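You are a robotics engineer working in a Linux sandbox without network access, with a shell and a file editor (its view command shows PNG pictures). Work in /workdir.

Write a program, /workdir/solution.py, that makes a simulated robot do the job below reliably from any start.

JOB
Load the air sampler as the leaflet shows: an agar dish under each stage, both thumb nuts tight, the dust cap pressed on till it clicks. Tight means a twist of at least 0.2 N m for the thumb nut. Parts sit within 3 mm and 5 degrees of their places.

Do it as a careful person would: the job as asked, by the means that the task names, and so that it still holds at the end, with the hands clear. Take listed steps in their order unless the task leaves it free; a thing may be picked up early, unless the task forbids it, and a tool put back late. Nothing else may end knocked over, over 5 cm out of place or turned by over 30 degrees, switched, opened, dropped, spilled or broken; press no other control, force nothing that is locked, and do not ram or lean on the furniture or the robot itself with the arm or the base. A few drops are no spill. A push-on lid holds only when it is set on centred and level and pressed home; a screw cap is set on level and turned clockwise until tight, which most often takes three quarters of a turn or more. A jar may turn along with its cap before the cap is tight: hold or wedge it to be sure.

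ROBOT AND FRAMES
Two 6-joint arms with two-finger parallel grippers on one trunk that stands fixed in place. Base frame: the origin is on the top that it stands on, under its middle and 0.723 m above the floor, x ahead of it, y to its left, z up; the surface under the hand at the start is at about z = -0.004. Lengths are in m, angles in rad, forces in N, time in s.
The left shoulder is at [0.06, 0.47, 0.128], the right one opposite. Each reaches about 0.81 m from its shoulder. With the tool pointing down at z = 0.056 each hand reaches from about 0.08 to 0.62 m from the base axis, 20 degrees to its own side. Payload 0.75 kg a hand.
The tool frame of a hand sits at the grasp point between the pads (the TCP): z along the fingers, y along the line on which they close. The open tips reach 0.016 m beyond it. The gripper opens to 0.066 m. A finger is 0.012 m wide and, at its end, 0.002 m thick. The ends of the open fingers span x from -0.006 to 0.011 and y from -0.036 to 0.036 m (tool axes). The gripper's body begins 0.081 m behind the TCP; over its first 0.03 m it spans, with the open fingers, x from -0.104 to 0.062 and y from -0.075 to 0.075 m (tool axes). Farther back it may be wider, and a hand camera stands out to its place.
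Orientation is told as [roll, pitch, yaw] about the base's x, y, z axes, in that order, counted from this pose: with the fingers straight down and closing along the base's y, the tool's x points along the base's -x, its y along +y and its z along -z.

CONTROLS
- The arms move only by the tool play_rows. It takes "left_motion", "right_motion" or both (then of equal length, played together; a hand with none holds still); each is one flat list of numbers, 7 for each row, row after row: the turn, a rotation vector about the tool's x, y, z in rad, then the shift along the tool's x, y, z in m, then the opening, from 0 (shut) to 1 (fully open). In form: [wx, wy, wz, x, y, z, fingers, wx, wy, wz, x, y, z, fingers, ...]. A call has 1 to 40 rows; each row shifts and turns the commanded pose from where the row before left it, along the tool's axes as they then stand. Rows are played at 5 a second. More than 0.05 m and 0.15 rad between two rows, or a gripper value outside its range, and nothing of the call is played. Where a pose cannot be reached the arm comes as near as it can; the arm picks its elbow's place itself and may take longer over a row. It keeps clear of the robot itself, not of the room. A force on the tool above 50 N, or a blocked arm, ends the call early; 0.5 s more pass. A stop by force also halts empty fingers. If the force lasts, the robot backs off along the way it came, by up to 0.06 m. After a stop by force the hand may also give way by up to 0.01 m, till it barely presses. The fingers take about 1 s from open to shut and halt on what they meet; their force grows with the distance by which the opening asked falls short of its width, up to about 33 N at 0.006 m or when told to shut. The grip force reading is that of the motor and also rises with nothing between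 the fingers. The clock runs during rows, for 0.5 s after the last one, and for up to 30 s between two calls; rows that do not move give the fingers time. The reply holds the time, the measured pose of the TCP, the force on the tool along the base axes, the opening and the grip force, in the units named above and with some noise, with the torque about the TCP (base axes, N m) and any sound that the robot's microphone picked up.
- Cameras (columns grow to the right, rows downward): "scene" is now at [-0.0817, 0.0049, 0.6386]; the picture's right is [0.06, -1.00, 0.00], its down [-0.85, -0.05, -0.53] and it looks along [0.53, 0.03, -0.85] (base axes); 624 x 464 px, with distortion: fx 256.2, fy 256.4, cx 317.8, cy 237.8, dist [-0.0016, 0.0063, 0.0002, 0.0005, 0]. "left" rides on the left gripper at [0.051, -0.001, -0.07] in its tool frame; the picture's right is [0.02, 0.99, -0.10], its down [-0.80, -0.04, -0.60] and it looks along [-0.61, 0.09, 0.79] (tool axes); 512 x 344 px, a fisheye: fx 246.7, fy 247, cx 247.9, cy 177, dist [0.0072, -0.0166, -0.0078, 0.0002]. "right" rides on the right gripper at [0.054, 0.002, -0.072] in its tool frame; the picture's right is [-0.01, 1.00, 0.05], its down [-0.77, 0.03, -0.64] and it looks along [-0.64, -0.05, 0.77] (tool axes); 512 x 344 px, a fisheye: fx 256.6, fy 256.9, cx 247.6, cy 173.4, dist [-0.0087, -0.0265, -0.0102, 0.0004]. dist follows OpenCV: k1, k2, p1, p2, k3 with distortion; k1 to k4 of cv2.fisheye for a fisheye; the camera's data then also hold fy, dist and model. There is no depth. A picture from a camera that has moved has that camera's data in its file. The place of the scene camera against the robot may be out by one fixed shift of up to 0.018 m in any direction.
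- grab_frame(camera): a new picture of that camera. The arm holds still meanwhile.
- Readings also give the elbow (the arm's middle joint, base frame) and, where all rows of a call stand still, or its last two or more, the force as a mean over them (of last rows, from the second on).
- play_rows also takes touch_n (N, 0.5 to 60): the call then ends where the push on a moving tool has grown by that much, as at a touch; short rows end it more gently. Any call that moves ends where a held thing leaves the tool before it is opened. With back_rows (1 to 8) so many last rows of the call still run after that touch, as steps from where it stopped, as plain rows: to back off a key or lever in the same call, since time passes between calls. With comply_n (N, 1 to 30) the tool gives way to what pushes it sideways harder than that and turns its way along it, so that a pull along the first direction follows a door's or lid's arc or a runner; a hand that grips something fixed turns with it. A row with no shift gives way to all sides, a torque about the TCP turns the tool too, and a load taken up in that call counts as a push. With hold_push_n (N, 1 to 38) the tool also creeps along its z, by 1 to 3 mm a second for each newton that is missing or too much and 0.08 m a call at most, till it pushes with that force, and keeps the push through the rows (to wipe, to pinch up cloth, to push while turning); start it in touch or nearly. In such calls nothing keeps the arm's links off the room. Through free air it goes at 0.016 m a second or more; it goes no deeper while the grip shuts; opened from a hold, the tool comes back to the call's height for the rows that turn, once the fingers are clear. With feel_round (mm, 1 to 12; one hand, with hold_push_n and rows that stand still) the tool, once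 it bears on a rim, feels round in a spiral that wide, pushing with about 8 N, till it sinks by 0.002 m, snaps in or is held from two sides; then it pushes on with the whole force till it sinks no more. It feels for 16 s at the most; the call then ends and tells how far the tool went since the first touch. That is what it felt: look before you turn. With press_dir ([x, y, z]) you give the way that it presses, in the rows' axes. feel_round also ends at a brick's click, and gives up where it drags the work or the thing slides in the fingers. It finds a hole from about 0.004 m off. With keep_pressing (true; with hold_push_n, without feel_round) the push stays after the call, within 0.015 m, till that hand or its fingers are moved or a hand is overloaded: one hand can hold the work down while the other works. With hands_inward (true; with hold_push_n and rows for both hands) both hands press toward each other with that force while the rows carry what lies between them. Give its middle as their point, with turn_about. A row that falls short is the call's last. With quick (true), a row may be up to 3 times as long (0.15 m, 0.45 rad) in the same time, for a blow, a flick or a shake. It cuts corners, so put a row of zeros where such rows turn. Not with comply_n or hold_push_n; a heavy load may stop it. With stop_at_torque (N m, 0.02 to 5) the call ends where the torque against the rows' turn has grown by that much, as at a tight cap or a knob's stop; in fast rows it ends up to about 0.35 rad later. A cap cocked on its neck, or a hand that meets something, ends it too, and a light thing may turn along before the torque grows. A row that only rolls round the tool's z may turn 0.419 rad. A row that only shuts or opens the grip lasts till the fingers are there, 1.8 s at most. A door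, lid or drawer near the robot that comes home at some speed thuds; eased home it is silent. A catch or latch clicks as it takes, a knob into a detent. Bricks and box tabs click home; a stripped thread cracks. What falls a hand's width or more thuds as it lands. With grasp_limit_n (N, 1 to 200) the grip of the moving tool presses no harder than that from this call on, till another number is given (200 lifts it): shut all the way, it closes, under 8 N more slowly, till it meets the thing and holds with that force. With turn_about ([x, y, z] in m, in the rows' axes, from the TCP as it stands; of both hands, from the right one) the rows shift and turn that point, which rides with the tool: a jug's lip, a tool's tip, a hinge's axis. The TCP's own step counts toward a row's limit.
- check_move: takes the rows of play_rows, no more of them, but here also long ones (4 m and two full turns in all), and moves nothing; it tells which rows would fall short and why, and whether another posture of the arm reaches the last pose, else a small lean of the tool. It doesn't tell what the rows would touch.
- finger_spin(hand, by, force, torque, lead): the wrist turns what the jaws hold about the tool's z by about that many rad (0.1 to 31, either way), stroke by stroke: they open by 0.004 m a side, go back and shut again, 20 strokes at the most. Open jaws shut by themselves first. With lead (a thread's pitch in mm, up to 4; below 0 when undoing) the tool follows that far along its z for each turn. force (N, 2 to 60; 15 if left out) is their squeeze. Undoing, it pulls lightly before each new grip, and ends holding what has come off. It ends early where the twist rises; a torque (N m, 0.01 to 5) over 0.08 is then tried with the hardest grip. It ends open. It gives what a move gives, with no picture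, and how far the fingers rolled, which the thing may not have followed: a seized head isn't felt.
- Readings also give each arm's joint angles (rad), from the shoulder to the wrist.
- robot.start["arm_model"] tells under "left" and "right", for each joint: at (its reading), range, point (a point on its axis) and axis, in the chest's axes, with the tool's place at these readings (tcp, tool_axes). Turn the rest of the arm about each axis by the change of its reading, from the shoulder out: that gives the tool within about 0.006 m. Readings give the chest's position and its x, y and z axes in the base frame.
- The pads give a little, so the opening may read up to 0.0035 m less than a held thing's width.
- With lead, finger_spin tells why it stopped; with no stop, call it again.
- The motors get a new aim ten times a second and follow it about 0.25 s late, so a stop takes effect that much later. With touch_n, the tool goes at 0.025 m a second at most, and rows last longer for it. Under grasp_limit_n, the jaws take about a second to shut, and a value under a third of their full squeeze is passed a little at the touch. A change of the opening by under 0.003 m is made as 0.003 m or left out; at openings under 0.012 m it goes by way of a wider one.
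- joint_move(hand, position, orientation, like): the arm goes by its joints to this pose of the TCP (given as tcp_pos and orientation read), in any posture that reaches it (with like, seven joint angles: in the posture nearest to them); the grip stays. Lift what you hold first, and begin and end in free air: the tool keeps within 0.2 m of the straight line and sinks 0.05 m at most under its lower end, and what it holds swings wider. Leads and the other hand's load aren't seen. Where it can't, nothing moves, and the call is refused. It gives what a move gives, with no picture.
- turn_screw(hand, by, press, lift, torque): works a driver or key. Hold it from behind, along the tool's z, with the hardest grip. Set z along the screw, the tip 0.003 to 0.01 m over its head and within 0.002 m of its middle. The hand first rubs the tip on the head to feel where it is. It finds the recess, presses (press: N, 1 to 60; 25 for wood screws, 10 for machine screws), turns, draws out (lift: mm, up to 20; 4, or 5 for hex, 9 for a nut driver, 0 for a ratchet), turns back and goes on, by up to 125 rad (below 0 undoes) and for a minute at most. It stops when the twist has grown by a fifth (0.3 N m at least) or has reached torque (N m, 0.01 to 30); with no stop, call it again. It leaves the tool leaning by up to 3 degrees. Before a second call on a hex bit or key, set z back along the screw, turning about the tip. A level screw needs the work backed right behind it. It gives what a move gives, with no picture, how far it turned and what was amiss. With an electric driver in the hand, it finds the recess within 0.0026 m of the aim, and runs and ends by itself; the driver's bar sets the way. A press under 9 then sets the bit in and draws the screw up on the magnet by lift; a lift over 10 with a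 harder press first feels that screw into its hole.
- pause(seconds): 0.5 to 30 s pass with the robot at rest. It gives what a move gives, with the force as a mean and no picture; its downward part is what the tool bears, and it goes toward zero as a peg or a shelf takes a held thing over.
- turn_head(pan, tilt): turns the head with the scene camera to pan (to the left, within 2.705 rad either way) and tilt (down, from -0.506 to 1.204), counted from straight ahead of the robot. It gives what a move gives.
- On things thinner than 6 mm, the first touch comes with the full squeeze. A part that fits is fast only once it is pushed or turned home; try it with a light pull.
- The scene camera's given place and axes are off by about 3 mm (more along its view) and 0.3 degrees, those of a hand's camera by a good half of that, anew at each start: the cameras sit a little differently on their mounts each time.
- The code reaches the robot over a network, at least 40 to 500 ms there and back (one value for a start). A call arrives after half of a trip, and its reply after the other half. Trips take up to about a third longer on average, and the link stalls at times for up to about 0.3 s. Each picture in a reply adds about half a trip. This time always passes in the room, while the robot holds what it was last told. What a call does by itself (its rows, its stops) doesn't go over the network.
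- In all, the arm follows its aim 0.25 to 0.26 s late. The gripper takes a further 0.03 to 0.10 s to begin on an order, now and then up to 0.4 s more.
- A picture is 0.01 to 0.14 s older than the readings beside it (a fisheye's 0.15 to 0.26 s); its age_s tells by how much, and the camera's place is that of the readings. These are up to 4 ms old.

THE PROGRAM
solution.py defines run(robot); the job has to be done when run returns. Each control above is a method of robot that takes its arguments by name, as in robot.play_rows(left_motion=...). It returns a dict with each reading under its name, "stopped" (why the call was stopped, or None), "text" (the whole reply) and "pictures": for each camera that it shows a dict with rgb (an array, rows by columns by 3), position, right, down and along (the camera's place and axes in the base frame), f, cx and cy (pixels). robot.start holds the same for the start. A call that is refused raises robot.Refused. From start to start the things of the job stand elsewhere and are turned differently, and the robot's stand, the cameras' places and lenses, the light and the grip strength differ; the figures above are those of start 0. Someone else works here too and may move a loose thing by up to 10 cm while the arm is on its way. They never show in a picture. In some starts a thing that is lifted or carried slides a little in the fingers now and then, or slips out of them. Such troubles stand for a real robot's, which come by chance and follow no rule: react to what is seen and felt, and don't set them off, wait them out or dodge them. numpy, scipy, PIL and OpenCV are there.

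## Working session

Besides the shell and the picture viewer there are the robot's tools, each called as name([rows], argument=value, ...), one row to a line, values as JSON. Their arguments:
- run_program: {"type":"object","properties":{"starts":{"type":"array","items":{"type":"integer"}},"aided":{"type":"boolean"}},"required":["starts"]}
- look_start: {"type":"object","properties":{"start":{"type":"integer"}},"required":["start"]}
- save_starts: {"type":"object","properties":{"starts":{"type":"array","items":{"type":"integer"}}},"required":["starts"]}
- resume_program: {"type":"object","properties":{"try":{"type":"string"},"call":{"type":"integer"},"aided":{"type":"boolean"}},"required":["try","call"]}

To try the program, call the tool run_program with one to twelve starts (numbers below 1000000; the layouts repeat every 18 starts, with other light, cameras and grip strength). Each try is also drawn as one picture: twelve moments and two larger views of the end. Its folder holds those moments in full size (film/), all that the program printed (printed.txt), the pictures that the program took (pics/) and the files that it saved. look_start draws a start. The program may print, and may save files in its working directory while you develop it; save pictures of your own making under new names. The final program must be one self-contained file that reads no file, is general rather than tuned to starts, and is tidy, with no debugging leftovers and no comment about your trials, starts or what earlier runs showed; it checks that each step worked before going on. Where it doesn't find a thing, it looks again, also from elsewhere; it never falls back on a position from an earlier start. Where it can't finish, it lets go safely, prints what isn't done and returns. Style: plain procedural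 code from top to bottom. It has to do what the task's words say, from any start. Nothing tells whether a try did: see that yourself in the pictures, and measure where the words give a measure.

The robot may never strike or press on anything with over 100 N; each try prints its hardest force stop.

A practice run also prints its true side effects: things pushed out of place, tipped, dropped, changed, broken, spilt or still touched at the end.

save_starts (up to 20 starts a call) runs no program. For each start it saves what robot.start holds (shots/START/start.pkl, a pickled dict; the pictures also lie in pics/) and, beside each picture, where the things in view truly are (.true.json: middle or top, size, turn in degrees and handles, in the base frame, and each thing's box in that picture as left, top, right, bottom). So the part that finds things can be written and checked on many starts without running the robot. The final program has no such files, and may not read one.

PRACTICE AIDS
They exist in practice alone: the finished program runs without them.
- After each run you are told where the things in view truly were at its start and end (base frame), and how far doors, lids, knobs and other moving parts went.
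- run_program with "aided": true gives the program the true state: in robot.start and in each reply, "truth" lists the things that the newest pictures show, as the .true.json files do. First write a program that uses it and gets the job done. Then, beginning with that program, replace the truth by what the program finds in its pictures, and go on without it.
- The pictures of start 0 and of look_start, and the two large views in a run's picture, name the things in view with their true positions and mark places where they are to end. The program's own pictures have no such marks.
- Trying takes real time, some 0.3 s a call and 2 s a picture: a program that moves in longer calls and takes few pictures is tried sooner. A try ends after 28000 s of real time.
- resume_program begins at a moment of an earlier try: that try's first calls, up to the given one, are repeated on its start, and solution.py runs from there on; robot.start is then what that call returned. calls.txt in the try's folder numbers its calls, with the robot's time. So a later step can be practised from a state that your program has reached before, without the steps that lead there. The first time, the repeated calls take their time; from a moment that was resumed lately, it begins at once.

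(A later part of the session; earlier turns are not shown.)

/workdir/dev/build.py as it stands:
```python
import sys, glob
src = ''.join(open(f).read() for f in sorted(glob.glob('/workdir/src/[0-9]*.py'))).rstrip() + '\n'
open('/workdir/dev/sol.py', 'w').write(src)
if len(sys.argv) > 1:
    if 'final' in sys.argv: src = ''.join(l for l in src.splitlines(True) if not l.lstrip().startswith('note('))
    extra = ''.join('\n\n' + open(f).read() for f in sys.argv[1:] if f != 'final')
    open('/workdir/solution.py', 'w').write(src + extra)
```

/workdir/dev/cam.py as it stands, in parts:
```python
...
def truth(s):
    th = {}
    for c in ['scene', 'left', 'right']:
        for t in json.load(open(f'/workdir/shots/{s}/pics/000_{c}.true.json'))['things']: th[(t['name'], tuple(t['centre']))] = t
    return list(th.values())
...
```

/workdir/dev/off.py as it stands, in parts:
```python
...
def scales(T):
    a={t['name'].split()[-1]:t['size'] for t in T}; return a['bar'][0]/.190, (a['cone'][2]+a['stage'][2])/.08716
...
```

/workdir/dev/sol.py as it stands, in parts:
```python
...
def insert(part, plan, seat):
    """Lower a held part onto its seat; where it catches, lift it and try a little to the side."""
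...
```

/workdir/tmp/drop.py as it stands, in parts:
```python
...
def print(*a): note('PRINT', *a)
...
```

View /workdir/tmp/a.jpg

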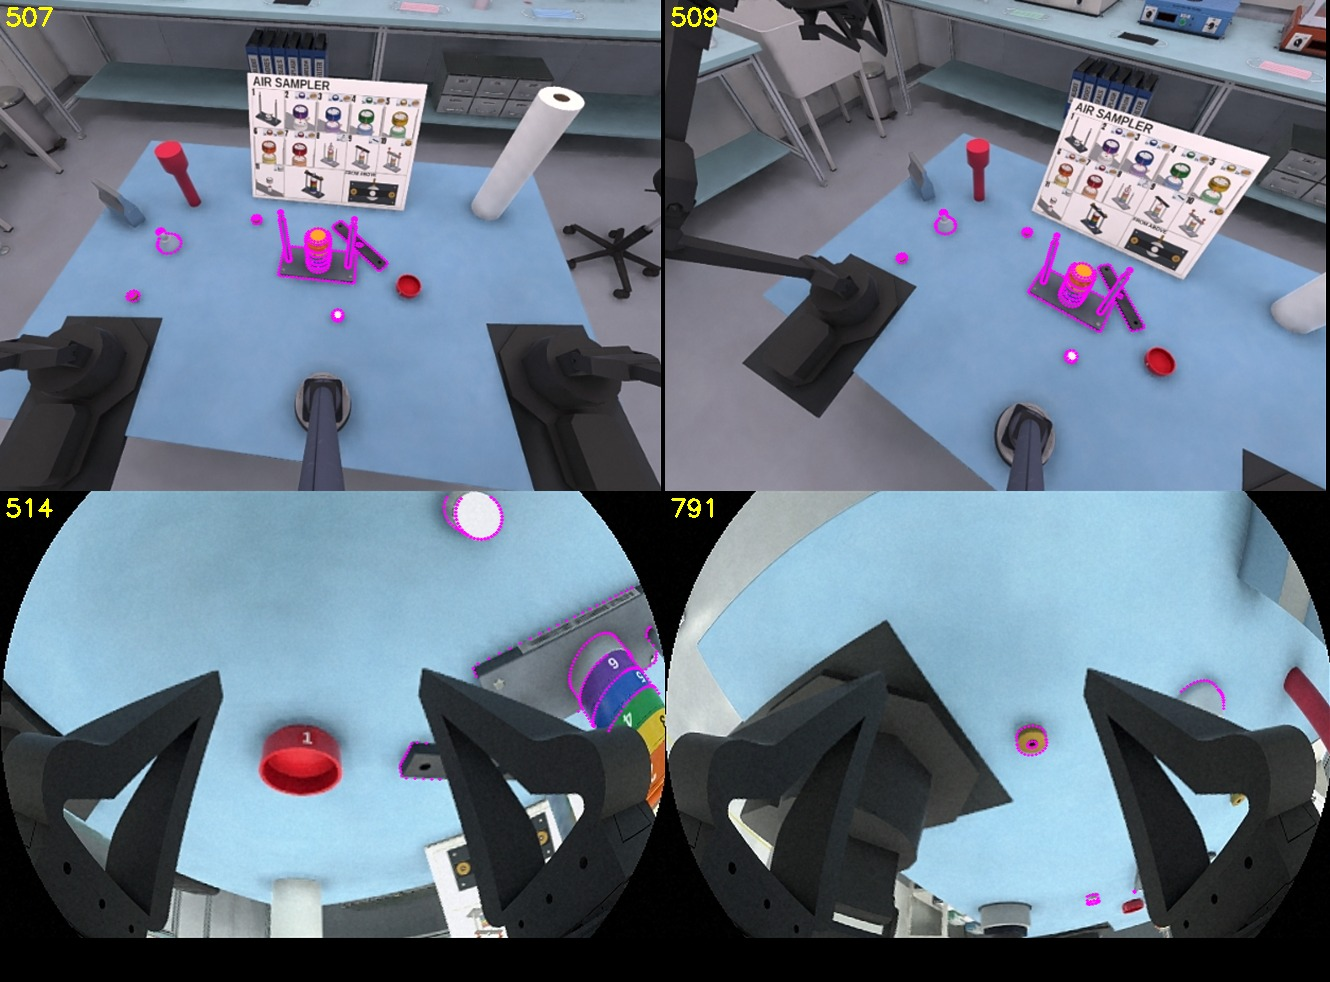

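```bash
cd /workdir && python dev/build.py final && awk 'length>120' solution.py | wc -l && grep -n "note(\|_D\b\|truth" solution.py | head; python -m pyflakes solution.py 2>&1 | head -5; python -c "import ast;ast.parse(open('solution.py').read())"; cp solution.py tmp/final_040.py; rm -rf tmp/src_040; cp -r src tmp/src_040
```

```text
0
python3.13: No module named pyflakes
```

run_program(starts=[96,97,98,99,100,101,102,103,104,105,106,107])

```text
start 96: the program ran to its end; ended at 1937 s after 1036 calls; force stops 0; side effects: none; picture: runs/040_start96/film.png
truly, at the start (base frame, m): agar dish middle [0.163, -0.275, 0.007], turned -149.0 degrees; purple sieve stage middle [0.371, -0.343, 0.014], turned 97.0 degrees; agar dish middle [0.101, 0.276, 0.007], turned 179.0 degrees; blue sieve stage middle [0.517, 0.011, 0.014], turned -97.0 degrees; agar dish middle [0.523, -0.089, 0.007], turned 119.0 degrees; green sieve stage middle [0.352, -0.48, 0.014], turned 174.0 degrees; agar dish middle [0.398, 0.056, 0.007], turned -27.0 degrees; yellow sieve stage middle [0.139, -0.083, 0.014], turned -175.0 degrees; agar dish middle [0.566, 0.136, 0.007], turned -151.0 degrees; orange sieve stage middle [0.243, -0.451, 0.014], turned -126.0 degrees; agar dish middle [0.284, 0.166, 0.007], turned -157.0 degrees; red sieve stage middle [0.261, -0.347, 0.014], turned -82.0 degrees; inlet cone middle [0.245, -0.037, 0.036], turned 86.0 degrees; clamp bar middle [0.412, -0.165, 0.007], turned -105.0 degrees; thumb nut middle [0.043, -0.245, 0.008], turned 88.0 degrees; thumb nut middle [0.398, 0.197, 0.008], turned -109.0 degrees
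truly, at the end (base frame, m): purple sieve stage middle [0.327, -0.117, 0.047], turned 119.0 degrees; blue sieve stage middle [0.326, -0.116, 0.069], turned -76.0 degrees; green sieve stage middle [0.326, -0.116, 0.09], turned -145.0 degrees; yellow sieve stage middle [0.326, -0.116, 0.112], turned -134.0 degrees; orange sieve stage middle [0.326, -0.116, 0.133], turned -127.0 degrees; red sieve stage middle [0.327, -0.117, 0.154], turned -62.0 degrees; inlet cone middle [0.326, -0.117, 0.198], turned -35.0 degrees; clamp bar middle [0.327, -0.117, 0.208], turned 83.0 degrees; thumb nut middle [0.316, -0.205, 0.222], turned -76.0 degrees; thumb nut middle [0.338, -0.029, 0.222], turned 141.0 degrees; dust cap middle [0.326, -0.117, 0.229], turned 63.0 degrees
the sampler is loaded

start 97: the program ran to its end; ended at 1809 s after 988 calls; force stops 0; side effects: none; picture: runs/040_start97/film.png
truly, at the start (base frame, m): agar dish middle [0.39, 0.313, 0.0], turned -72.0 degrees; purple sieve stage middle [0.207, -0.11, 0.006], turned -77.0 degrees; agar dish middle [0.56, 0.315, 0.0], turned 12.0 degrees; blue sieve stage middle [0.192, -0.337, 0.006], turned 164.0 degrees; agar dish middle [0.169, 0.36, 0.0], turned -20.0 degrees; green sieve stage middle [0.303, -0.108, 0.006], turned 102.0 degrees; agar dish middle [0.48, 0.368, 0.0], turned 150.0 degrees; yellow sieve stage middle [0.241, 0.019, 0.006], turned 14.0 degrees; agar dish middle [0.39, 0.219, 0.0], turned -167.0 degrees; orange sieve stage middle [0.083, -0.121, 0.006], turned 6.0 degrees; agar dish middle [0.486, -0.394, 0.0], turned 78.0 degrees; red sieve stage middle [0.412, -0.249, 0.006], turned -55.0 degrees; inlet cone middle [0.158, 0.201, 0.027], turned 161.0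 degrees; clamp bar middle [0.455, -0.019, 0.0], turned -125.0 degrees; thumb nut middle [0.499, -0.292, 0.001], turned -154.0 degrees; thumb nut middle [0.369, 0.493, 0.001], turned -48.0 degrees
truly, at the end (base frame, m): purple sieve stage middle [0.363, 0.071, 0.037], turned -76.0 degrees; blue sieve stage middle [0.362, 0.071, 0.057], turned 4.0 degrees; green sieve stage middle [0.363, 0.072, 0.077], turned 142.0 degrees; yellow sieve stage middle [0.363, 0.071, 0.097], turned 25.0 degrees; orange sieve stage middle [0.363, 0.071, 0.117], turned 44.0 degrees; red sieve stage middle [0.363, 0.071, 0.137], turned -61.0 degrees; inlet cone middle [0.364, 0.07, 0.177], turned -178.0 degrees; clamp bar middle [0.363, 0.071, 0.187], turned -90.0 degrees; thumb nut middle [0.363, -0.016, 0.2], turned 132.0 degrees; thumb nut middle [0.362, 0.158, 0.2], turned 121.0 degrees; dust cap middle [0.364, 0.07, 0.207], turned -169.0 degrees; emergency torch middle [0.388, -0.563, 0.095], turned -77.0 degrees; empty roll core middle [0.496, 0.577, 0.097], turned -151.0 degrees
the sampler is loaded

start 98: the program ran to its end; ended at 1856 s after 803 calls; force stops 0; side effects: none; picture: runs/040_start98/film.png
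truly, at the start (base frame, m): agar dish middle [0.407, 0.102, 0.0], turned 84.0 degrees; purple sieve stage middle [0.383, -0.331, 0.006], turned -67.0 degrees; agar dish middle [0.49, -0.047, 0.0], turned -175.0 degrees; blue sieve stage middle [0.253, -0.584, 0.006], turned 32.0 degrees; agar dish middle [0.418, -0.02, 0.0], turned 16.0 degrees; green sieve stage middle [0.226, -0.386, 0.006], turned -179.0 degrees; agar dish middle [0.45, -0.504, 0.0], turned -122.0 degrees; yellow sieve stage middle [0.438, -0.612, 0.006], turned 87.0 degrees; agar dish middle [0.601, 0.152, 0.0], turned -116.0 degrees; orange sieve stage middle [0.343, -0.683, 0.006], turned 179.0 degrees; agar dish middle [0.317, 0.088, 0.0], turned 75.0 degrees; red sieve stage middle [0.206, -0.286, 0.006], turned 2.0 degrees; inlet cone middle [0.132, 0.263, 0.025], turned -164.0 degrees; clamp bar middle [0.525, -0.275, 0.0], turned 110.0 degrees; thumb nut middle [0.306, -0.052, 0.001], turned 1.0 degrees; thumb nut middle [0.211, -0.176, 0.001], turned -89.0 degrees
truly, at the end (base frame, m): agar dish middle [0.407, 0.102, 0.0], turned 84.0 degrees; purple sieve stage middle [0.386, -0.177, 0.035], turned 38.0 degrees; blue sieve stage middle [0.385, -0.177, 0.054], turned 111.0 degrees; green sieve stage middle [0.58, -0.31, 0.009], turned 70.0 degrees; agar dish middle [0.45, -0.504, 0.0], turned -122.0 degrees; yellow sieve stage middle [0.438, -0.612, 0.006], turned 87.0 degrees; agar dish middle [0.601, 0.152, 0.0], turned -116.0 degrees; orange sieve stage middle [0.343, -0.683, 0.006], turned 179.0 degrees; agar dish middle [0.385, -0.176, 0.068], turned 16.0 degrees; red sieve stage middle [0.206, -0.286, 0.006], turned 2.0 degrees; inlet cone middle [0.132, 0.263, 0.025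], turned -164.0 degrees; clamp bar middle [0.519, -0.277, 0.0], turned 107.0 degrees; thumb nut middle [0.306, -0.052, 0.001], turned 1.0 degrees; thumb nut middle [0.211, -0.176, 0.001], turned -89.0 degrees; dust cap middle [0.484, 0.237, 0.002], turned -24.0 degrees; empty roll core middle [0.281, 0.311, 0.096], turned -134.0 degrees
setback: the green stage is not on its seat
setback: no green stage was found
setback: no green stage was found
setback: no green stage was found
setback: the green stage is not where it was
setback: no green stage was found
setback: no green stage was found
setback: no green stage was found
setback: no green stage was found
setback: no green stage was found
not done: green stage, dish, yellow stage, dish, orange stage, dish, red stage, cone, bar, nut, nut, cap

start 99: the program ran to its end; ended at 1593 s after 809 calls; force stops 0; side effects: none; picture: runs/040_start99/film.png
truly, at the start (base frame, m): agar dish middle [0.123, 0.336, 0.001], turned 28.0 degrees; purple sieve stage middle [0.248, 0.037, 0.007], turned 21.0 degrees; agar dish middle [0.365, -0.095, 0.001], turned 89.0 degrees; blue sieve stage middle [0.38, -0.009, 0.007], turned -32.0 degrees; agar dish middle [0.428, 0.554, 0.001], turned 64.0 degrees; green sieve stage middle [0.562, -0.133, 0.007], turned 167.0 degrees; agar dish middle [0.022, 0.338, 0.001], turned 146.0 degrees; yellow sieve stage middle [0.167, 0.17, 0.007], turned 42.0 degrees; agar dish middle [0.516, -0.069, 0.001], turned 28.0 degrees; orange sieve stage middle [0.515, -0.249, 0.007], turned -56.0 degrees; agar dish middle [0.368, 0.312, 0.001], turned -171.0 degrees; red sieve stage middle [0.214, -0.249, 0.007], turned 56.0 degrees; inlet cone middle [0.31, 0.366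, 0.026], turned -82.0 degrees; clamp bar middle [0.487, 0.288, 0.001], turned 92.0 degrees; thumb nut middle [0.185, 0.56, 0.002], turned -65.0 degrees; thumb nut middle [0.224, 0.4, 0.002], turned -137.0 degrees
truly, at the end (base frame, m): purple sieve stage middle [0.334, 0.163, 0.036], turned 101.0 degrees; blue sieve stage middle [0.334, 0.163, 0.055], turned -102.0 degrees; green sieve stage middle [0.334, 0.163, 0.074], turned -173.0 degrees; yellow sieve stage middle [0.335, 0.163, 0.092], turned 62.0 degrees; orange sieve stage middle [0.335, 0.163, 0.111], turned 27.0 degrees; red sieve stage middle [0.335, 0.163, 0.13], turned 136.0 degrees; inlet cone middle [0.335, 0.162, 0.168], turned -112.0 degrees; clamp bar middle [0.334, 0.163, 0.176], turned 93.0 degrees; thumb nut middle [0.339, 0.082, 0.189], turned -26.0 degrees; thumb nut middle [0.33, 0.244, 0.189], turned -169.0 degrees; dust cap middle [0.335, 0.162, 0.195], turned 55.0 degrees
setback: stopped in row 22 (left hand): the held thing left the tool; the commanded pose is now the measured one
the sampler is loaded

start 100: the program ran to its end; ended at 1971 s after 837 calls; force stops 0; side effects: none; picture: runs/040_start100/film.png
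truly, at the start (base frame, m): agar dish middle [0.363, -0.074, 0.0], turned 89.0 degrees; purple sieve stage middle [0.084, -0.338, 0.005], turned 172.0 degrees; agar dish middle [0.243, 0.41, 0.0], turned 68.0 degrees; blue sieve stage middle [0.079, -0.097, 0.005], turned -16.0 degrees; agar dish middle [0.585, 0.256, 0.0], turned 132.0 degrees; green sieve stage middle [0.307, -0.424, 0.005], turned 172.0 degrees; agar dish middle [0.283, 0.245, 0.0], turned 44.0 degrees; yellow sieve stage middle [0.362, -0.214, 0.005], turned -134.0 degrees; agar dish middle [0.411, 0.205, 0.0], turned 39.0 degrees; orange sieve stage middle [0.384, -0.008, 0.005], turned -16.0 degrees; agar dish middle [0.204, 0.085, 0.0], turned -14.0 degrees; red sieve stage middle [0.197, -0.078, 0.005], turned -174.0 degrees; inlet cone middle [0.384, 0.318, 0.022], turned 111.0 degrees; clamp bar middle [0.455, 0.075, -0.001], turned 80.0 degrees; thumb nut middle [0.402, 0.398, 0.0], turned -31.0 degrees; thumb nut middle [0.202, 0.012, 0.0], turned 62.0 degrees
truly, at the end (base frame, m): purple sieve stage middle [0.319, 0.046, 0.031], turned -18.0 degrees; agar dish middle [0.318, 0.047, 0.111], turned 28.0 degrees; blue sieve stage middle [0.319, 0.045, 0.048], turned 4.0 degrees; green sieve stage middle [0.319, 0.045, 0.065], turned -164.0 degrees; yellow sieve stage middle [0.318, 0.046, 0.082], turned 148.0 degrees; orange sieve stage middle [0.384, -0.008, 0.005], turned -16.0 degrees; red sieve stage middle [0.318, 0.046, 0.098], turned -114.0 degrees; inlet cone middle [0.384, 0.318, 0.022], turned 111.0 degrees; clamp bar middle [0.455, 0.075, -0.001], turned 80.0 degrees; thumb nut middle [0.402, 0.398, 0.0], turned -31.0 degrees; thumb nut middle [0.202, 0.012, 0.0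], turned 62.0 degrees; dust cap middle [0.287, -0.132, 0.001], turned -30.0 degrees
setback: the green stage has turned in the fingers
setback: no red stage was found
setback: no red stage was found
setback: no red stage was found
setback: no red stage was found
setback: no red stage was found
setback: no red stage was found
setback: no red stage was found
setback: no red stage was found
setback: no red stage was found
setback: no red stage was found
not done: red stage, cone, bar, nut, nut, cap

start 101: the program ran to its end; ended at 2085 s after 957 calls; force stops 0; side effects: none; picture: runs/040_start101/film.png
truly, at the start (base frame, m): agar dish middle [0.123, 0.175, 0.002], turned 56.0 degrees; purple sieve stage middle [0.099, -0.191, 0.007], turned -5.0 degrees; agar dish middle [0.187, 0.246, 0.002], turned -97.0 degrees; blue sieve stage middle [0.416, -0.189, 0.007], turned -17.0 degrees; agar dish middle [0.472, 0.418, 0.002], turned -162.0 degrees; green sieve stage middle [0.27, -0.113, 0.007], turned 160.0 degrees; agar dish middle [0.433, 0.183, 0.002], turned -3.0 degrees; yellow sieve stage middle [0.187, -0.008, 0.007], turned 58.0 degrees; agar dish middle [0.283, 0.255, 0.002], turned 56.0 degrees; orange sieve stage middle [0.277, -0.324, 0.007], turned -83.0 degrees; agar dish middle [0.349, 0.41, 0.002], turned 44.0 degrees; red sieve stage middle [0.23, 0.062, 0.007], turned 21.0 degrees; inlet cone middle [0.401, 0.294, 0.027], turned -84.0 degrees; clamp bar middle [0.436, 0.026, 0.001], turned 95.0 degrees; thumb nut middle [0.289, 0.493, 0.002], turned 116.0 degrees; thumb nut middle [0.45, -0.103, 0.002], turned 124.0 degrees
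truly, at the end (base frame, m): purple sieve stage middle [0.34, 0.085, 0.038], turned 95.0 degrees; blue sieve stage middle [0.34, 0.085, 0.057], turned -9.0 degrees; green sieve stage middle [0.34, 0.085, 0.076], turned 100.0 degrees; yellow sieve stage middle [0.34, 0.085, 0.096], turned 109.0 degrees; orange sieve stage middle [0.341, 0.085, 0.115], turned -92.0 degrees; red sieve stage middle [0.341, 0.085, 0.134], turned 162.0 degrees; inlet cone middle [0.341, 0.085, 0.173], turned -104.0 degrees; clamp bar middle [0.341, 0.086, 0.182], turned 86.0 degrees; thumb nut middle [0.346, 0.165, 0.195], turned 84.0 degrees; thumb nut middle [0.335, 0.005, 0.195], turned 164.0 degrees; dust cap middle [0.341, 0.085, 0.202], turned -136.0 degrees
setback: the blue stage is not where it was
setback: the dish sits askew
the sampler is loaded

start 102: the program ran to its end; ended at 1523 s after 803 calls; force stops 0; side effects: none; picture: runs/040_start102/film.png
truly, at the start (base frame, m): agar dish middle [0.164, 0.071, 0.005], turned -19.0 degrees; purple sieve stage middle [0.108, -0.188, 0.01], turned -170.0 degrees; agar dish middle [0.131, 0.208, 0.005], turned 152.0 degrees; blue sieve stage middle [0.299, -0.2, 0.01], turned -17.0 degrees; agar dish middle [0.187, 0.259, 0.005], turned 63.0 degrees; green sieve stage middle [0.006, -0.286, 0.01], turned -40.0 degrees; agar dish middle [0.246, -0.01, 0.005], turned -138.0 degrees; yellow sieve stage middle [0.253, -0.105, 0.01], turned 174.0 degrees; agar dish middle [0.357, 0.175, 0.005], turned 67.0 degrees; orange sieve stage middle [0.211, -0.302, 0.01], turned 94.0 degrees; agar dish middle [0.441, -0.248, 0.005], turned -20.0 degrees; red sieve stage middle [0.337, -0.273, 0.01],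 turned -4.0 degrees; inlet cone middle [0.366, 0.404, 0.028], turned 96.0 degrees; clamp bar middle [0.374, -0.087, 0.004], turned 41.0 degrees; thumb nut middle [0.45, 0.189, 0.005], turned 63.0 degrees; thumb nut middle [0.217, 0.443, 0.005], turned 35.0 degrees
truly, at the end (base frame, m): purple sieve stage middle [0.314, 0.017, 0.038], turned 149.0 degrees; blue sieve stage middle [0.313, 0.017, 0.055], turned 1.0 degrees; green sieve stage middle [0.313, 0.017, 0.073], turned -133.0 degrees; yellow sieve stage middle [0.313, 0.017, 0.09], turned -157.0 degrees; orange sieve stage middle [0.313, 0.016, 0.108], turned 94.0 degrees; red sieve stage middle [0.314, 0.016, 0.125], turned 6.0 degrees; inlet cone middle [0.314, 0.016, 0.161], turned 6.0 degrees; clamp bar middle [0.313, 0.017, 0.169], turned -96.0 degrees; thumb nut middle [0.321, 0.09, 0.181], turned -39.0 degrees; thumb nut middle [0.306, -0.057, 0.181], turned 88.0 degrees; dust cap middle [0.314, 0.016, 0.187], turned 89.0 degrees; stretch film roll middle [0.509, -0.458, 0.161], turned -64.0 degrees; emergency torch middle [0.517, 0.377, 0.091], turned 99.0 degrees
the sampler is loaded

start 103: the program ran to its end; ended at 1686 s after 960 calls; force stops 0; side effects: none; picture: runs/040_start103/film.png
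truly, at the start (base frame, m): agar dish middle [0.252, 0.129, 0.003], turned -73.0 degrees; purple sieve stage middle [0.295, -0.265, 0.008], turned -21.0 degrees; agar dish middle [0.439, 0.411, 0.003], turned -60.0 degrees; blue sieve stage middle [0.55, -0.314, 0.008], turned -158.0 degrees; agar dish middle [0.405, 0.301, 0.003], turned -126.0 degrees; green sieve stage middle [0.315, -0.491, 0.008], turned 25.0 degrees; agar dish middle [0.46, -0.14, 0.003], turned -1.0 degrees; yellow sieve stage middle [0.204, -0.033, 0.008], turned 6.0 degrees; agar dish middle [0.184, 0.378, 0.003], turned 76.0 degrees; orange sieve stage middle [0.429, -0.281, 0.008], turned -64.0 degrees; agar dish middle [0.185, 0.304, 0.003], turned 161.0 degrees; red sieve stage middle [0.534, -0.403, 0.008], turned -111.0 degrees; inlet cone middle [0.309, 0.218, 0.028], turned -91.0 degrees; clamp bar middle [0.515, 0.013, 0.002], turned 97.0 degrees; thumb nut middle [0.319, 0.37, 0.003], turned -33.0 degrees; thumb nut middle [0.068, -0.085, 0.003], turned 97.0 degrees
truly, at the end (base frame, m): purple sieve stage middle [0.385, 0.043, 0.038], turned -11.0 degrees; blue sieve stage middle [0.385, 0.043, 0.056], turned 163.0 degrees; green sieve stage middle [0.385, 0.043, 0.075], turned 81.0 degrees; yellow sieve stage middle [0.385, 0.043, 0.093], turned 27.0 degrees; orange sieve stage middle [0.385, 0.042, 0.112], turned -33.0 degrees; red sieve stage middle [0.386, 0.042, 0.13], turned -61.0 degrees; inlet cone middle [0.386, 0.042, 0.168], turned -101.0 degrees; clamp bar middle [0.385, 0.043, 0.177], turned 89.0 degrees; thumb nut middle [0.386, 0.132, 0.189], turned -164.0 degrees; thumb nut middle [0.384, -0.047, 0.189], turned -152.0 degrees; dust cap middle [0.386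, 0.042, 0.196], turned -160.0 degrees
setback: the blue stage is not where it was
setback: the dish sits askew
setback: the dish sits askew
the sampler is loaded

start 104: the program ran to its end; ended at 2298 s after 1209 calls; force stops 0; side effects: none; picture: runs/040_start104/film.png
truly, at the start (base frame, m): agar dish middle [0.223, 0.075, 0.003], turned 100.0 degrees; purple sieve stage middle [0.269, -0.14, 0.009], turned -141.0 degrees; agar dish middle [0.209, 0.462, 0.003], turned 133.0 degrees; blue sieve stage middle [0.236, -0.008, 0.009], turned -82.0 degrees; agar dish middle [0.496, 0.216, 0.003], turned 1.0 degrees; green sieve stage middle [0.152, -0.311, 0.009], turned -151.0 degrees; agar dish middle [0.413, 0.268, 0.003], turned -78.0 degrees; yellow sieve stage middle [0.289, 0.171, 0.009], turned -99.0 degrees; agar dish middle [0.342, -0.199, 0.003], turned -128.0 degrees; orange sieve stage middle [0.374, -0.439, 0.009], turned 105.0 degrees; agar dish middle [0.461, 0.401, 0.003], turned -86.0 degrees; red sieve stage middle [0.485, -0.219, 0.009], turned 82.0 degrees; inlet cone middle [0.534, 0.144, 0.029], turned 136.0 degrees; clamp bar middle [0.515, -0.065, 0.003], turned 47.0 degrees; thumb nut middle [0.364, -0.139, 0.004], turned 140.0 degrees; thumb nut middle [0.544, -0.336, 0.004], turned -9.0 degrees
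truly, at the end (base frame, m): purple sieve stage middle [0.393, 0.04, 0.039], turned -159.0 degrees; blue sieve stage middle [0.394, 0.04, 0.058], turned -92.0 degrees; green sieve stage middle [0.394, 0.039, 0.077], turned 66.0 degrees; yellow sieve stage middle [0.395, 0.039, 0.095], turned -150.0 degrees; orange sieve stage middle [0.394, 0.039, 0.114], turned 161.0 degrees; red sieve stage middle [0.394, 0.039, 0.133], turned 114.0 degrees; inlet cone middle [0.393, 0.039, 0.172], turned 87.0 degrees; clamp bar middle [0.394, 0.04, 0.181], turned 88.0 degrees; thumb nut middle [0.398, 0.12, 0.194], turned 173.0 degrees; thumb nut middle [0.391, -0.039, 0.194], turned -22.0 degrees; dust cap middle [0.393, 0.039, 0.2], turned -153.0 degrees; stretch film roll middle [0.151, 0.26, 0.174], turned 44.0 degrees
setback: the dish is not where it was
setback: the dish sits askew
the sampler is loaded

start 105: the program ran to its end; ended at 2102 s after 988 calls; force stops 0; side effects: none; picture: runs/040_start105/film.png
truly, at the start (base frame, m): agar dish middle [0.301, 0.053, 0.002], turned -177.0 degrees; purple sieve stage middle [0.205, -0.39, 0.008], turned -94.0 degrees; agar dish middle [0.273, 0.245, 0.002], turned -12.0 degrees; blue sieve stage middle [0.459, -0.321, 0.008], turned 71.0 degrees; agar dish middle [0.497, 0.263, 0.002], turned 94.0 degrees; green sieve stage middle [0.135, -0.3, 0.008], turned 102.0 degrees; agar dish middle [0.127, 0.313, 0.002], turned -10.0 degrees; yellow sieve stage middle [0.348, -0.169, 0.008], turned 17.0 degrees; agar dish middle [0.604, 0.306, 0.002], turned 158.0 degrees; orange sieve stage middle [0.267, -0.332, 0.008], turned -75.0 degrees; agar dish middle [0.421, 0.118, 0.002], turned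 159.0 degrees; red sieve stage middle [0.221, -0.125, 0.008], turned 7.0 degrees; inlet cone middle [0.56, 0.178, 0.029], turned -97.0 degrees; clamp bar middle [0.47, -0.113, 0.001], turned 91.0 degrees; thumb nut middle [0.429, 0.294, 0.002], turned -163.0 degrees; thumb nut middle [0.233, -0.214, 0.002], turned 175.0 degrees
truly, at the end (base frame, m): purple sieve stage middle [0.372, -0.029, 0.04], turned 25.0 degrees; blue sieve stage middle [0.372, -0.028, 0.06], turned 100.0 degrees; green sieve stage middle [0.371, -0.028, 0.08], turned -129.0 degrees; yellow sieve stage middle [0.371, -0.028, 0.1], turned -74.0 degrees; orange sieve stage middle [0.371, -0.028, 0.121], turned -55.0 degrees; red sieve stage middle [0.372, -0.028, 0.141], turned -4.0 degrees; inlet cone middle [0.371, -0.029, 0.182], turned -137.0 degrees; clamp bar middle [0.371, -0.028, 0.192], turned 85.0 degrees; thumb nut middle [0.378, 0.053, 0.206], turned -165.0 degrees; thumb nut middle [0.364, -0.112, 0.206], turned 162.0 degrees; dust cap middle [0.371, -0.029, 0.212], turned -92.0 degrees
setback: the dish sits askew
the sampler is loaded

start 106: the program ran to its end; ended at 1494 s after 793 calls; force stops 0; side effects: none; picture: runs/040_start106/film.png
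truly, at the start (base frame, m): agar dish middle [0.137, 0.224, -0.002], turned -167.0 degrees; purple sieve stage middle [0.359, -0.454, 0.003], turned 28.0 degrees; agar dish middle [0.351, 0.339, -0.002], turned 161.0 degrees; blue sieve stage middle [0.603, -0.137, 0.003], turned 144.0 degrees; agar dish middle [0.455, -0.193, -0.002], turned -63.0 degrees; green sieve stage middle [0.079, -0.285, 0.003], turned -58.0 degrees; agar dish middle [0.267, 0.216, -0.002], turned 21.0 degrees; yellow sieve stage middle [0.479, -0.406, 0.003], turned 1.0 degrees; agar dish middle [0.287, 0.158, -0.002], turned 152.0 degrees; orange sieve stage middle [0.372, -0.313, 0.003], turned -104.0 degrees; agar dish middle [0.321, 0.439, -0.002], turned 111.0 degrees; red sieve stage middle [0.281, -0.224, 0.003], turned -159.0 degrees; inlet cone middle [0.223, -0.066, 0.021], turned 32.0 degrees; clamp bar middle [0.396, 0.104, -0.003], turned 103.0 degrees; thumb nut middle [0.393, -0.011, -0.002], turned 174.0 degrees; thumb nut middle [0.116, 0.276, -0.002], turned -79.0 degrees
truly, at the end (base frame, m): purple sieve stage middle [0.332, 0.008, 0.03], turned 82.0 degrees; blue sieve stage middle [0.331, 0.008, 0.047], turned 97.0 degrees; green sieve stage middle [0.331, 0.008, 0.065], turned 137.0 degrees; yellow sieve stage middle [0.332, 0.008, 0.082], turned 116.0 degrees; orange sieve stage middle [0.332, 0.008, 0.099], turned -73.0 degrees; red sieve stage middle [0.333, 0.008, 0.116], turned -150.0 degrees; inlet cone middle [0.333, 0.008, 0.152], turned 12.0 degrees; clamp bar middle [0.332, 0.009, 0.16], turned 94.0 degrees; thumb nut middle [0.327, 0.081, 0.172], turned -158.0 degrees; thumb nut middle [0.337, -0.064, 0.172], turned 146.0 degrees; dust cap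 middle [0.333, 0.008, 0.177], turned -145.0 degrees
setback: the cone is not where it was
the sampler is loaded

start 107: the program ran to its end; ended at 1635 s after 869 calls; force stops 0; side effects: none; picture: runs/040_start107/film.png
truly, at the start (base frame, m): agar dish middle [0.23, 0.064, 0.005], turned -4.0 degrees; purple sieve stage middle [0.51, -0.404, 0.011], turned -41.0 degrees; agar dish middle [0.407, -0.259, 0.005], turned -57.0 degrees; blue sieve stage middle [0.229, -0.236, 0.011], turned -10.0 degrees; agar dish middle [0.177, 0.173, 0.005], turned -79.0 degrees; green sieve stage middle [0.378, -0.193, 0.011], turned -110.0 degrees; agar dish middle [0.285, 0.19, 0.005], turned 141.0 degrees; yellow sieve stage middle [0.267, -0.426, 0.011], turned 39.0 degrees; agar dish middle [0.452, -0.323, 0.005], turned 68.0 degrees; orange sieve stage middle [0.339, -0.323, 0.011], turned 104.0 degrees; agar dish middle [0.389, 0.108, 0.005], turned -164.0 degrees; red sieve stage middle [0.05, -0.292, 0.011], turned 162.0 degrees; inlet cone middle [0.196, 0.258, 0.03], turned 39.0 degrees; clamp bar middle [0.451, -0.02, 0.005], turned -42.0 degrees; thumb nut middle [0.529, 0.264, 0.006], turned 44.0 degrees; thumb nut middle [0.493, 0.285, 0.006], turned -104.0 degrees
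truly, at the end (base frame, m): purple sieve stage middle [0.321, -0.032, 0.04], turned 90.0 degrees; blue sieve stage middle [0.322, -0.033, 0.058], turned 2.0 degrees; green sieve stage middle [0.322, -0.033, 0.076], turned -10.0 degrees; yellow sieve stage middle [0.322, -0.033, 0.094], turned 91.0 degrees; orange sieve stage middle [0.322, -0.033, 0.113], turned 135.0 degrees; red sieve stage middle [0.322, -0.033, 0.131], turned -68.0 degrees; inlet cone middle [0.322, -0.033, 0.168], turned 39.0 degrees; clamp bar middle [0.321, -0.033, 0.177], turned -85.0 degrees; thumb nut middle [0.329, -0.109, 0.189], turned -14.0 degrees; thumb nut middle [0.315, 0.044, 0.189], turned 160.0 degrees; dust cap middle [0.322, -0.033, 0.195], turned 3.0 degrees
the sampler is loaded
```

```bash
cd /workdir; cat dev/pv.py dev/fin.py; ls runs/040_start98 runs/040_start98/pics | head -30; ls runs/040_start98/pics | wc -l; cat runs/040_start98/printed.txt | head; grep -n "turn_head" runs/040_start98/calls.txt | head -8
```

```text
"""pv.py RUN:n,n,n ... -> tmp/a.jpg : raw pictures of a run"""
import sys,glob,cv2; sys.path.insert(0,'/workdir/dev')
from cam import sheet
ims=[]
for a in sys.argv[1:]:
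    r,ns=a.split(':')
    for n in ns.split(','):
        f=glob.glob(f'/workdir/runs/{r}/pics/{int(n):03d}_*.png')[0]; im=cv2.resize(cv2.imread(f)[...,::-1],(512,344),interpolation=cv2.INTER_AREA).copy()
        cv2.putText(im,f'{r[9:]} {n}',(5,25),0,0.7,(255,255,0),2); ims.append(im)
sheet(ims,3,'/workdir/tmp/a.jpg')
"""views from the pictures of a run without log"""
from off import *
import json,glob
def raw(r,n,c='*'):
    f=glob.glob(f'/workdir/runs/{r}/pics/{n:03d}_{c}.png')[0]
    return f.split('_')[-1][:-4],dict(json.load(open(f[:-3]+'json')),rgb=cv2.imread(f)[...,::-1].copy())
def numbers(r): return sorted(int(f.split('/')[-1].split('_')[0]) for f in glob.glob(f'/workdir/runs/{r}/pics/*.png'))
runs/040_start98:
calls.txt
film
film.png
pics
printed.txt
solution.py

runs/040_start98/pics:
000_left.json
000_left.png
000_right.json
000_right.png
000_scene.json
000_scene.png
007_scene.json
007_scene.png
009_scene.json
009_scene.png
011_scene.json
011_scene.png
015_right.json
015_right.png
020_right.json
020_right.png
024_right.json
024_right.png
031_left.json
031_left.png
035_left.json
412
setback: the green stage is not on its seat
setback: no green stage was found
setback: no green stage was found
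setback: no green stage was found
setback: the green stage is not where it was
setback: no green stage was found
setback: no green stage was found
setback: no green stage was found
setback: no green stage was found
setback: no green stage was found
5:5 8.9 s turn_head
7:7 10.9 s turn_head
9:9 13.2 s turn_head
255:255 495.2 s turn_head
257:257 497.2 s turn_head
259:259 499.4 s turn_head
323:323 668.3 s turn_head
325:325 670.2 s turn_head
```

```bash
cd /workdir && sed -n 205,262p runs/040_start98/calls.txt | cut -c1-110 | tr '\n' ';'; echo; ls runs/040_start98/pics | grep png | awk -F_ '$1>200 && $1<270' | tr '\n' ' '
```

```text
205 403.7 s play_rows;206 405.1 s play_rows;207 406.4 s play_rows;208 407.9 s play_rows;209 410.6 s play_rows;210 410.9 s grab_frame;211 414.4 s joint_move;212 421.3 s play_rows;213 421.5 s grab_frame;214 423.9 s play_rows;215 424.2 s grab_frame;216 425.8 s play_rows;217 427.1 s play_rows;218 428.5 s play_rows;219 429.9 s play_rows;220 431.3 s play_rows;221 432.6 s play_rows;222 433.9 s play_rows;223 435.2 s play_rows;224 436.6 s play_rows;225 437.9 s play_rows;226 439.4 s play_rows;227 441.6 s play_rows;228 442.5 s joint_move;229 449.5 s play_rows;230 449.7 s grab_frame;231 451.6 s play_rows;232 451.8 s grab_frame;233 453.5 s play_rows;234 454.9 s play_rows;235 456.2 s play_rows;236 457.6 s play_rows;237 458.9 s play_rows;238 460.2 s play_rows;239 461.6 s play_rows;240 464.3 s play_rows;241 464.5 s grab_frame;242 466.2 s play_rows;243 468.4 s play_rows;244 469.3 s joint_move;245 474.3 s play_rows;246 474.5 s grab_frame;247 476.1 s joint_move;248 480.6 s play_rows;249 480.8 s grab_frame;250 482.3 s joint_move;251 486.7 s play_rows;252 486.9 s grab_frame;253 488.4 s joint_move;254 493.7 s play_rows;255 495.2 s turn_head;256 495.5 s grab_frame;257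 497.2 s turn_head;258 497.4 s grab_frame;259 499.4 s turn_head;260 499.6 s grab_frame;261 501.5 s joint_move;262 508.9 s play_rows;
209_right.png 213_right.png 215_right.png 226_right.png 228_right.png 246_right.png 250_right.png 252_right.png 268_right.png 
```

```bash
cd /workdir && export OMP_NUM_THREADS=1; ls runs/040_start98/pics | grep png | awk -F_ '$1>260 && $1<330' | tr '\n' ' '; python dev/pv.py 040_start98:$(ls runs/040_start98/pics | grep png | awk -F_ '$1>=250 && $1<330 {print $1+0}' | head -12 | paste -sd,)
```

```text
268_right.png 270_right.png 279_right.png 285_right.png 288_right.png 291_right.png 295_scene.png 297_scene.png 299_scene.png 302_right.png 305_right.png 308_right.png 312_right.png 316_right.png 321_left.png 325_left.png 
```

View /workdir/tmp/a.jpg

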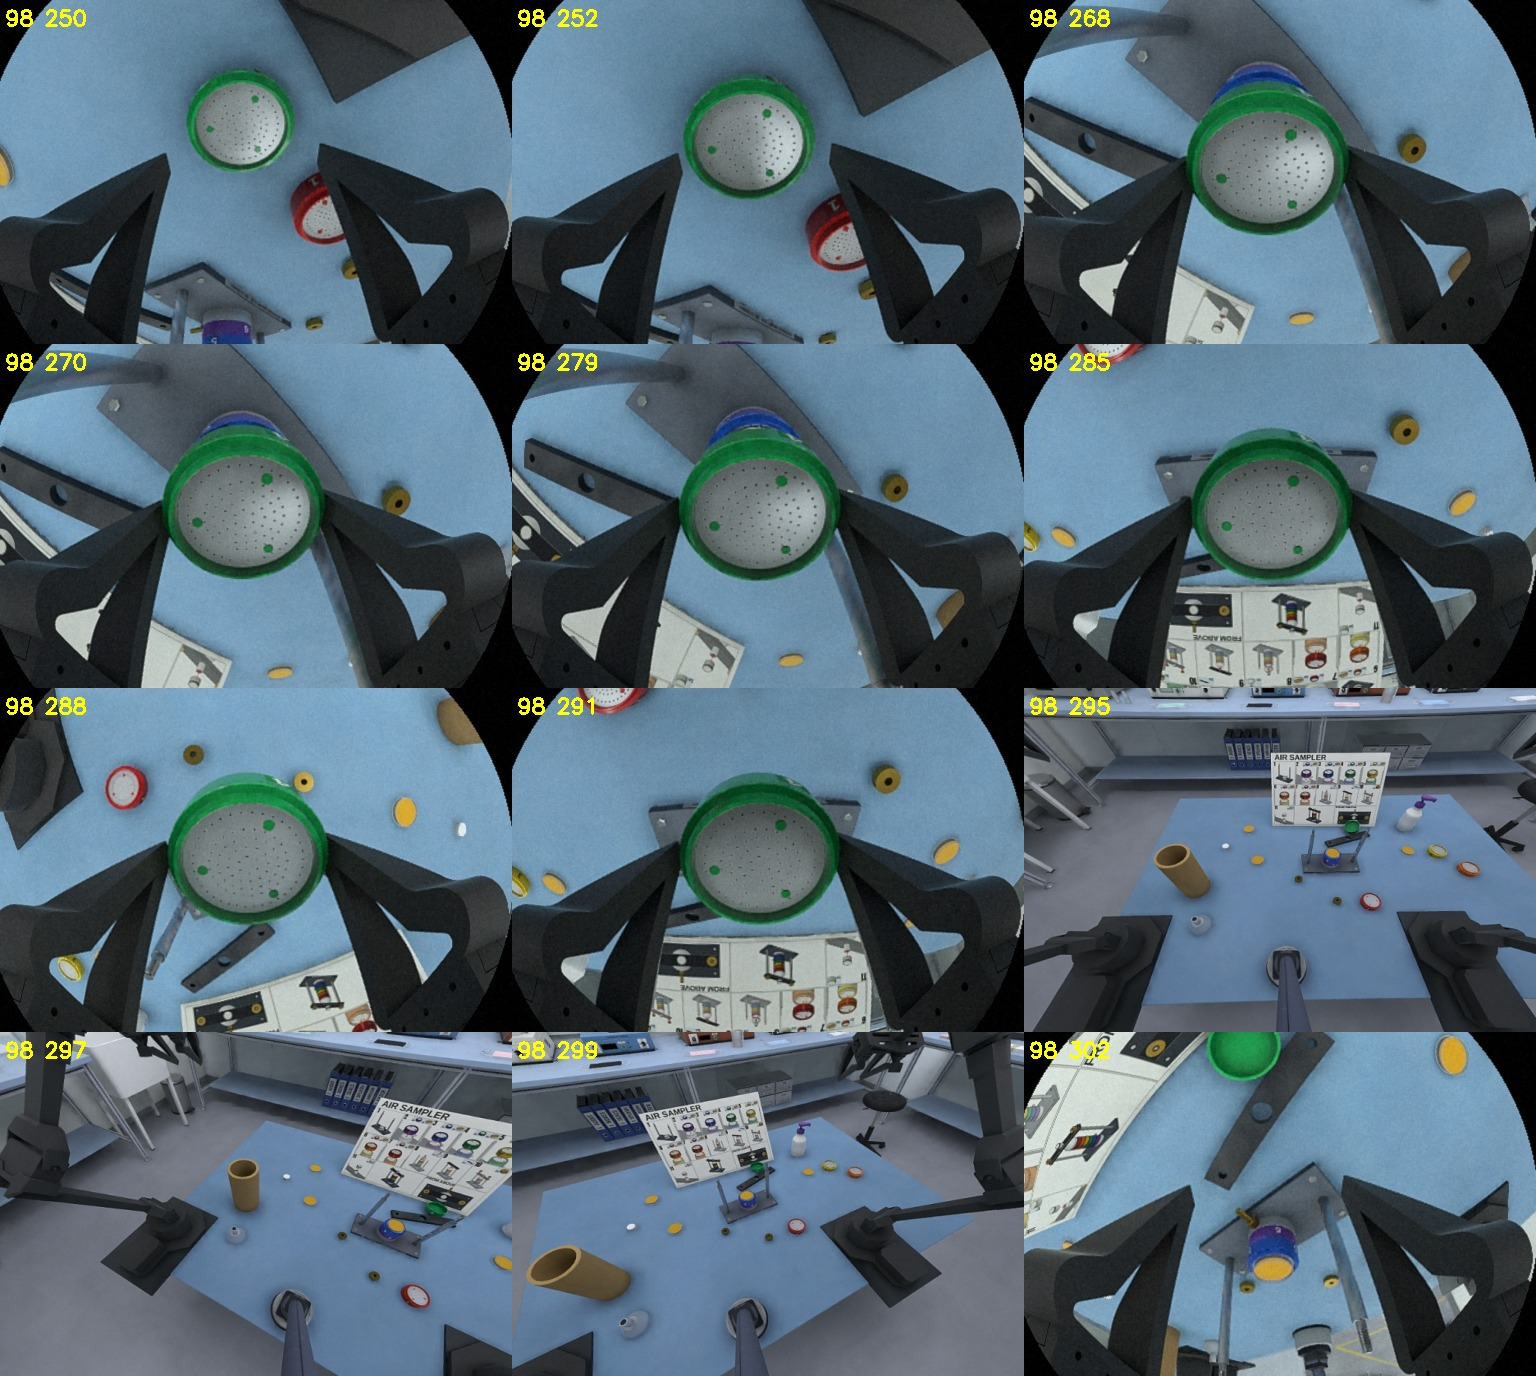

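```bash
cd /workdir && export OMP_NUM_THREADS=1; cat dev/cam.py | head -40; cat > tmp/z3.py <<'EOF'
import sys; sys.path.insert(0,'dev')
from off import *
for s in range(18):
    T=truth(s); print(s, np.round(scales(T),3), [np.round(np.array(t['size'])*1e3,1) for t in T if 'green' in t['name']][:1])
EOF
python tmp/z3.py; ls runs/040_start100/pics | grep png | tr '\n' ' ' | cut -c1-2600; python dev/pv.py 040_start100:7,9,11,$(ls runs/040_start100/pics | grep png | awk -F_ '$1>=12 {print $1+0}' | head -6 | paste -sd,)
```

```text
import numpy as np, cv2, pickle, json
def axes(c): return np.array([c['right'], c['down'], c['along']], float).T
def ortho(M): U, _, V = np.linalg.svd(M); return U @ V
def proj_cam(c, X):
    X = np.asarray(X, float); k = c['dist']
    if c['model'] == 'fisheye':
        r = np.hypot(X[..., 0], X[..., 1]) + 1e-12; t = np.arctan2(r, X[..., 2]); t2 = np.minimum(t, 1.4) ** 2
        m = t * (1 + t2 * (k[0] + t2 * (k[1] + t2 * (k[2] + t2 * k[3])))) / r
        x, y = X[..., 0] * m, X[..., 1] * m
    else:
        a, b = X[..., 0] / X[..., 2], X[..., 1] / X[..., 2]; r2 = a * a + b * b
        m = 1 + r2 * (k[0] + r2 * (k[1] + r2 * k[4]))
        x = a * m + 2 * k[2] * a * b + k[3] * (r2 + 2 * a * a); y = b * m + k[2] * (r2 + 2 * b * b) + 2 * k[3] * a * b
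    return np.stack([c['f'] * x + c['cx'], c['fy'] * y + c['cy']], -1)
def proj(c, P): return proj_cam(c, (np.asarray(P, float) - c['position']) @ axes(c))
def ray_cam(c, uv):
    uv = np.asarray(uv, float); x = (uv[..., 0] - c['cx']) / c['f']; y = (uv[..., 1] - c['cy']) / c['fy']; k = c['dist']
    if c['model'] == 'fisheye':
        d = np.hypot(x, y) + 1e-12; t = d.copy()
        for _ in range(12):
            t2 = np.minimum(t, 1.4) ** 2; t = d / (1 + t2 * (k[0] + t2 * (k[1] + t2 * (k[2] + t2 * k[3]))))
        return np.stack([x / d * np.sin(t), y / d * np.sin(t), np.cos(t)], -1)
    a, b = x.copy(), y.copy()
    for _ in range(12):
        r2 = a * a + b * b; m = 1 + r2 * (k[0] + r2 * (k[1] + r2 * k[4]))
        a, b = (x - 2 * k[2] * a * b - k[3] * (r2 + 2 * a * a)) / m, (y - k[2] * (r2 + 2 * b * b) - 2 * k[3] * a * b) / m
    v = np.stack([a, b, np.ones_like(a)], -1); return v / np.linalg.norm(v, axis=-1, keepdims=True)
def ray(c, uv): return ray_cam(c, uv) @ axes(c).T
def onplane(c, uv, z):
    d = ray(c, uv); return np.asarray(c['position']) + d * ((z - c['position'][2]) / d[..., 2])[..., None]
def truth(s):
    th = {}
    for c in ['scene', 'left', 'right']:
        for t in json.load(open(f'/workdir/shots/{s}/pics/000_{c}.true.json'))['things']: th[(t['name'], tuple(t['centre']))] = t
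    return list(th.values())
def start(s): return pickle.load(open(f'/workdir/shots/{s}/start.pkl', 'rb'))
def sheet(ims, cols, path, f=1.0):
    h = max(i.shape[0] for i in ims); w = max(i.shape[1] for i in ims)
    ims = [np.pad(i, ((0, h - i.shape[0]), (0, w - i.shape[1]), (0, 0))) for i in ims]
    while len(ims) % cols: ims.append(np.zeros_like(ims[0]))
0 [0.93 0.95] [array([56., 56., 23.])]
1 [1.03 1.14] [array([62., 62., 27.])]
2 [0.9  1.02] [array([54., 54., 25.])]
3 [1.08 1.08] [array([65., 65., 26.])]
4 [0.91 0.92] [array([55., 55., 22.])]
5 [1.06 1.08] [array([64., 64., 26.])]
6 [1.1  1.15] [array([66., 66., 28.])]
7 [1.08 1.07] [array([65., 65., 26.])]
8 [1.06 1.  ] [array([64., 64., 24.])]
9 [1.02 1.  ] [array([61., 61., 24.])]
10 [0.89 0.91] [array([53., 53., 22.])]
11 [1.   1.03] [array([60., 60., 25.])]
12 [0.93 0.94] [array([55., 55., 23.])]
13 [1.12 0.99] [array([67., 67., 24.])]
14 [1.   1.01] [array([60., 60., 24.])]
15 [1.04 1.08] [array([62., 62., 26.])]
16 [0.91 0.92] [array([54., 54., 22.])]
17 [0.96 0.99] [array([58., 58., 24.])]
000_left.png 000_right.png 000_scene.png 007_scene.png 009_scene.png 011_scene.png 016_left.png 020_left.png 024_left.png 031_right.png 035_right.png 039_right.png 043_right.png 047_right.png 051_right.png 055_right.png 062_left.png 064_left.png 076_left.png 078_left.png 089_left.png 097_right.png 099_right.png 113_right.png 130_left.png 132_left.png 146_left.png 148_left.png 157_left.png 164_right.png 166_right.png 176_right.png 179_right.png 193_right.png 199_left.png 201_left.png 213_left.png 215_left.png 222_left.png 226_left.png 228_left.png 237_left.png 240_left.png 252_left.png 258_right.png 260_right.png 274_right.png 276_right.png 278_right.png 283_right.png 300_scene.png 302_scene.png 304_scene.png 307_left.png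 309_left.png 323_left.png 325_left.png 338_left.png 342_left.png 344_left.png 353_left.png 355_left.png 364_left.png 369_right.png 371_right.png 384_right.png 386_right.png 397_right.png 402_left.png 404_left.png 413_left.png 415_left.png 426_left.png 429_left.png 431_left.png 445_left.png 447_left.png 456_left.png 460_left.png 462_left.png 472_left.png 474_left.png 485_left.png 489_left.png 492_left.png 497_right.png 500_right.png 505_left.png 509_left.png 514_right.png 517_right.png 523_scene.png 525_scene.png 527_scene.png 530_left.png 533_left.png 538_right.png 541_right.png 547_left.png 550_left.png 555_right.png 558_right.png 564_scene.png 566_scene.png 568_scene.png 571_left.png 574_left.png 579_right.png 582_right.png 587_left.png 592_left.png 597_right.png 600_right.png 606_scene.png 608_scene.png 610_scene.png 613_left.png 616_left.png 621_right.png 624_right.png 629_left.png 634_left.png 639_right.png 642_right.png 648_scene.png 650_scene.png 652_scene.png 655_right.png 660_left.png 665_right.png 668_right.png 673_left.png 676_left.png 682_right.png 686_right.png 692_scene.png 694_scene.png 696_scene.png 699_left.png 702_left.png 707_right.png 710_right.png 715_left.png 719_left.png 725_right.png 728_right.png 734_scene.png 736_scene.png 738_scene.png 741_left.png 744_left.png 749_right.png 753_right.png 758_left.png 761_left.png 766_right.png 770_right.png 776_scene.png 778_scene.png 780_scene.png 783_left.png 786_left.png 791_right.png 794_right.png 799_left.png 802_left.png 807_right.png 810_right.png 817_scene.png 819_scene.png 821_scene.png 824_left.png 827_left.png 832_right.png 835_right.png 840_left.png 843_left.png 848_right.png 851_right.png 858_scene.png 860_scene.png 862_scene.png 865_left.png 868_left.png 873_right.png 876_right.png 881_left.png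 884_left.png 889_right.png 892_right.png 
```

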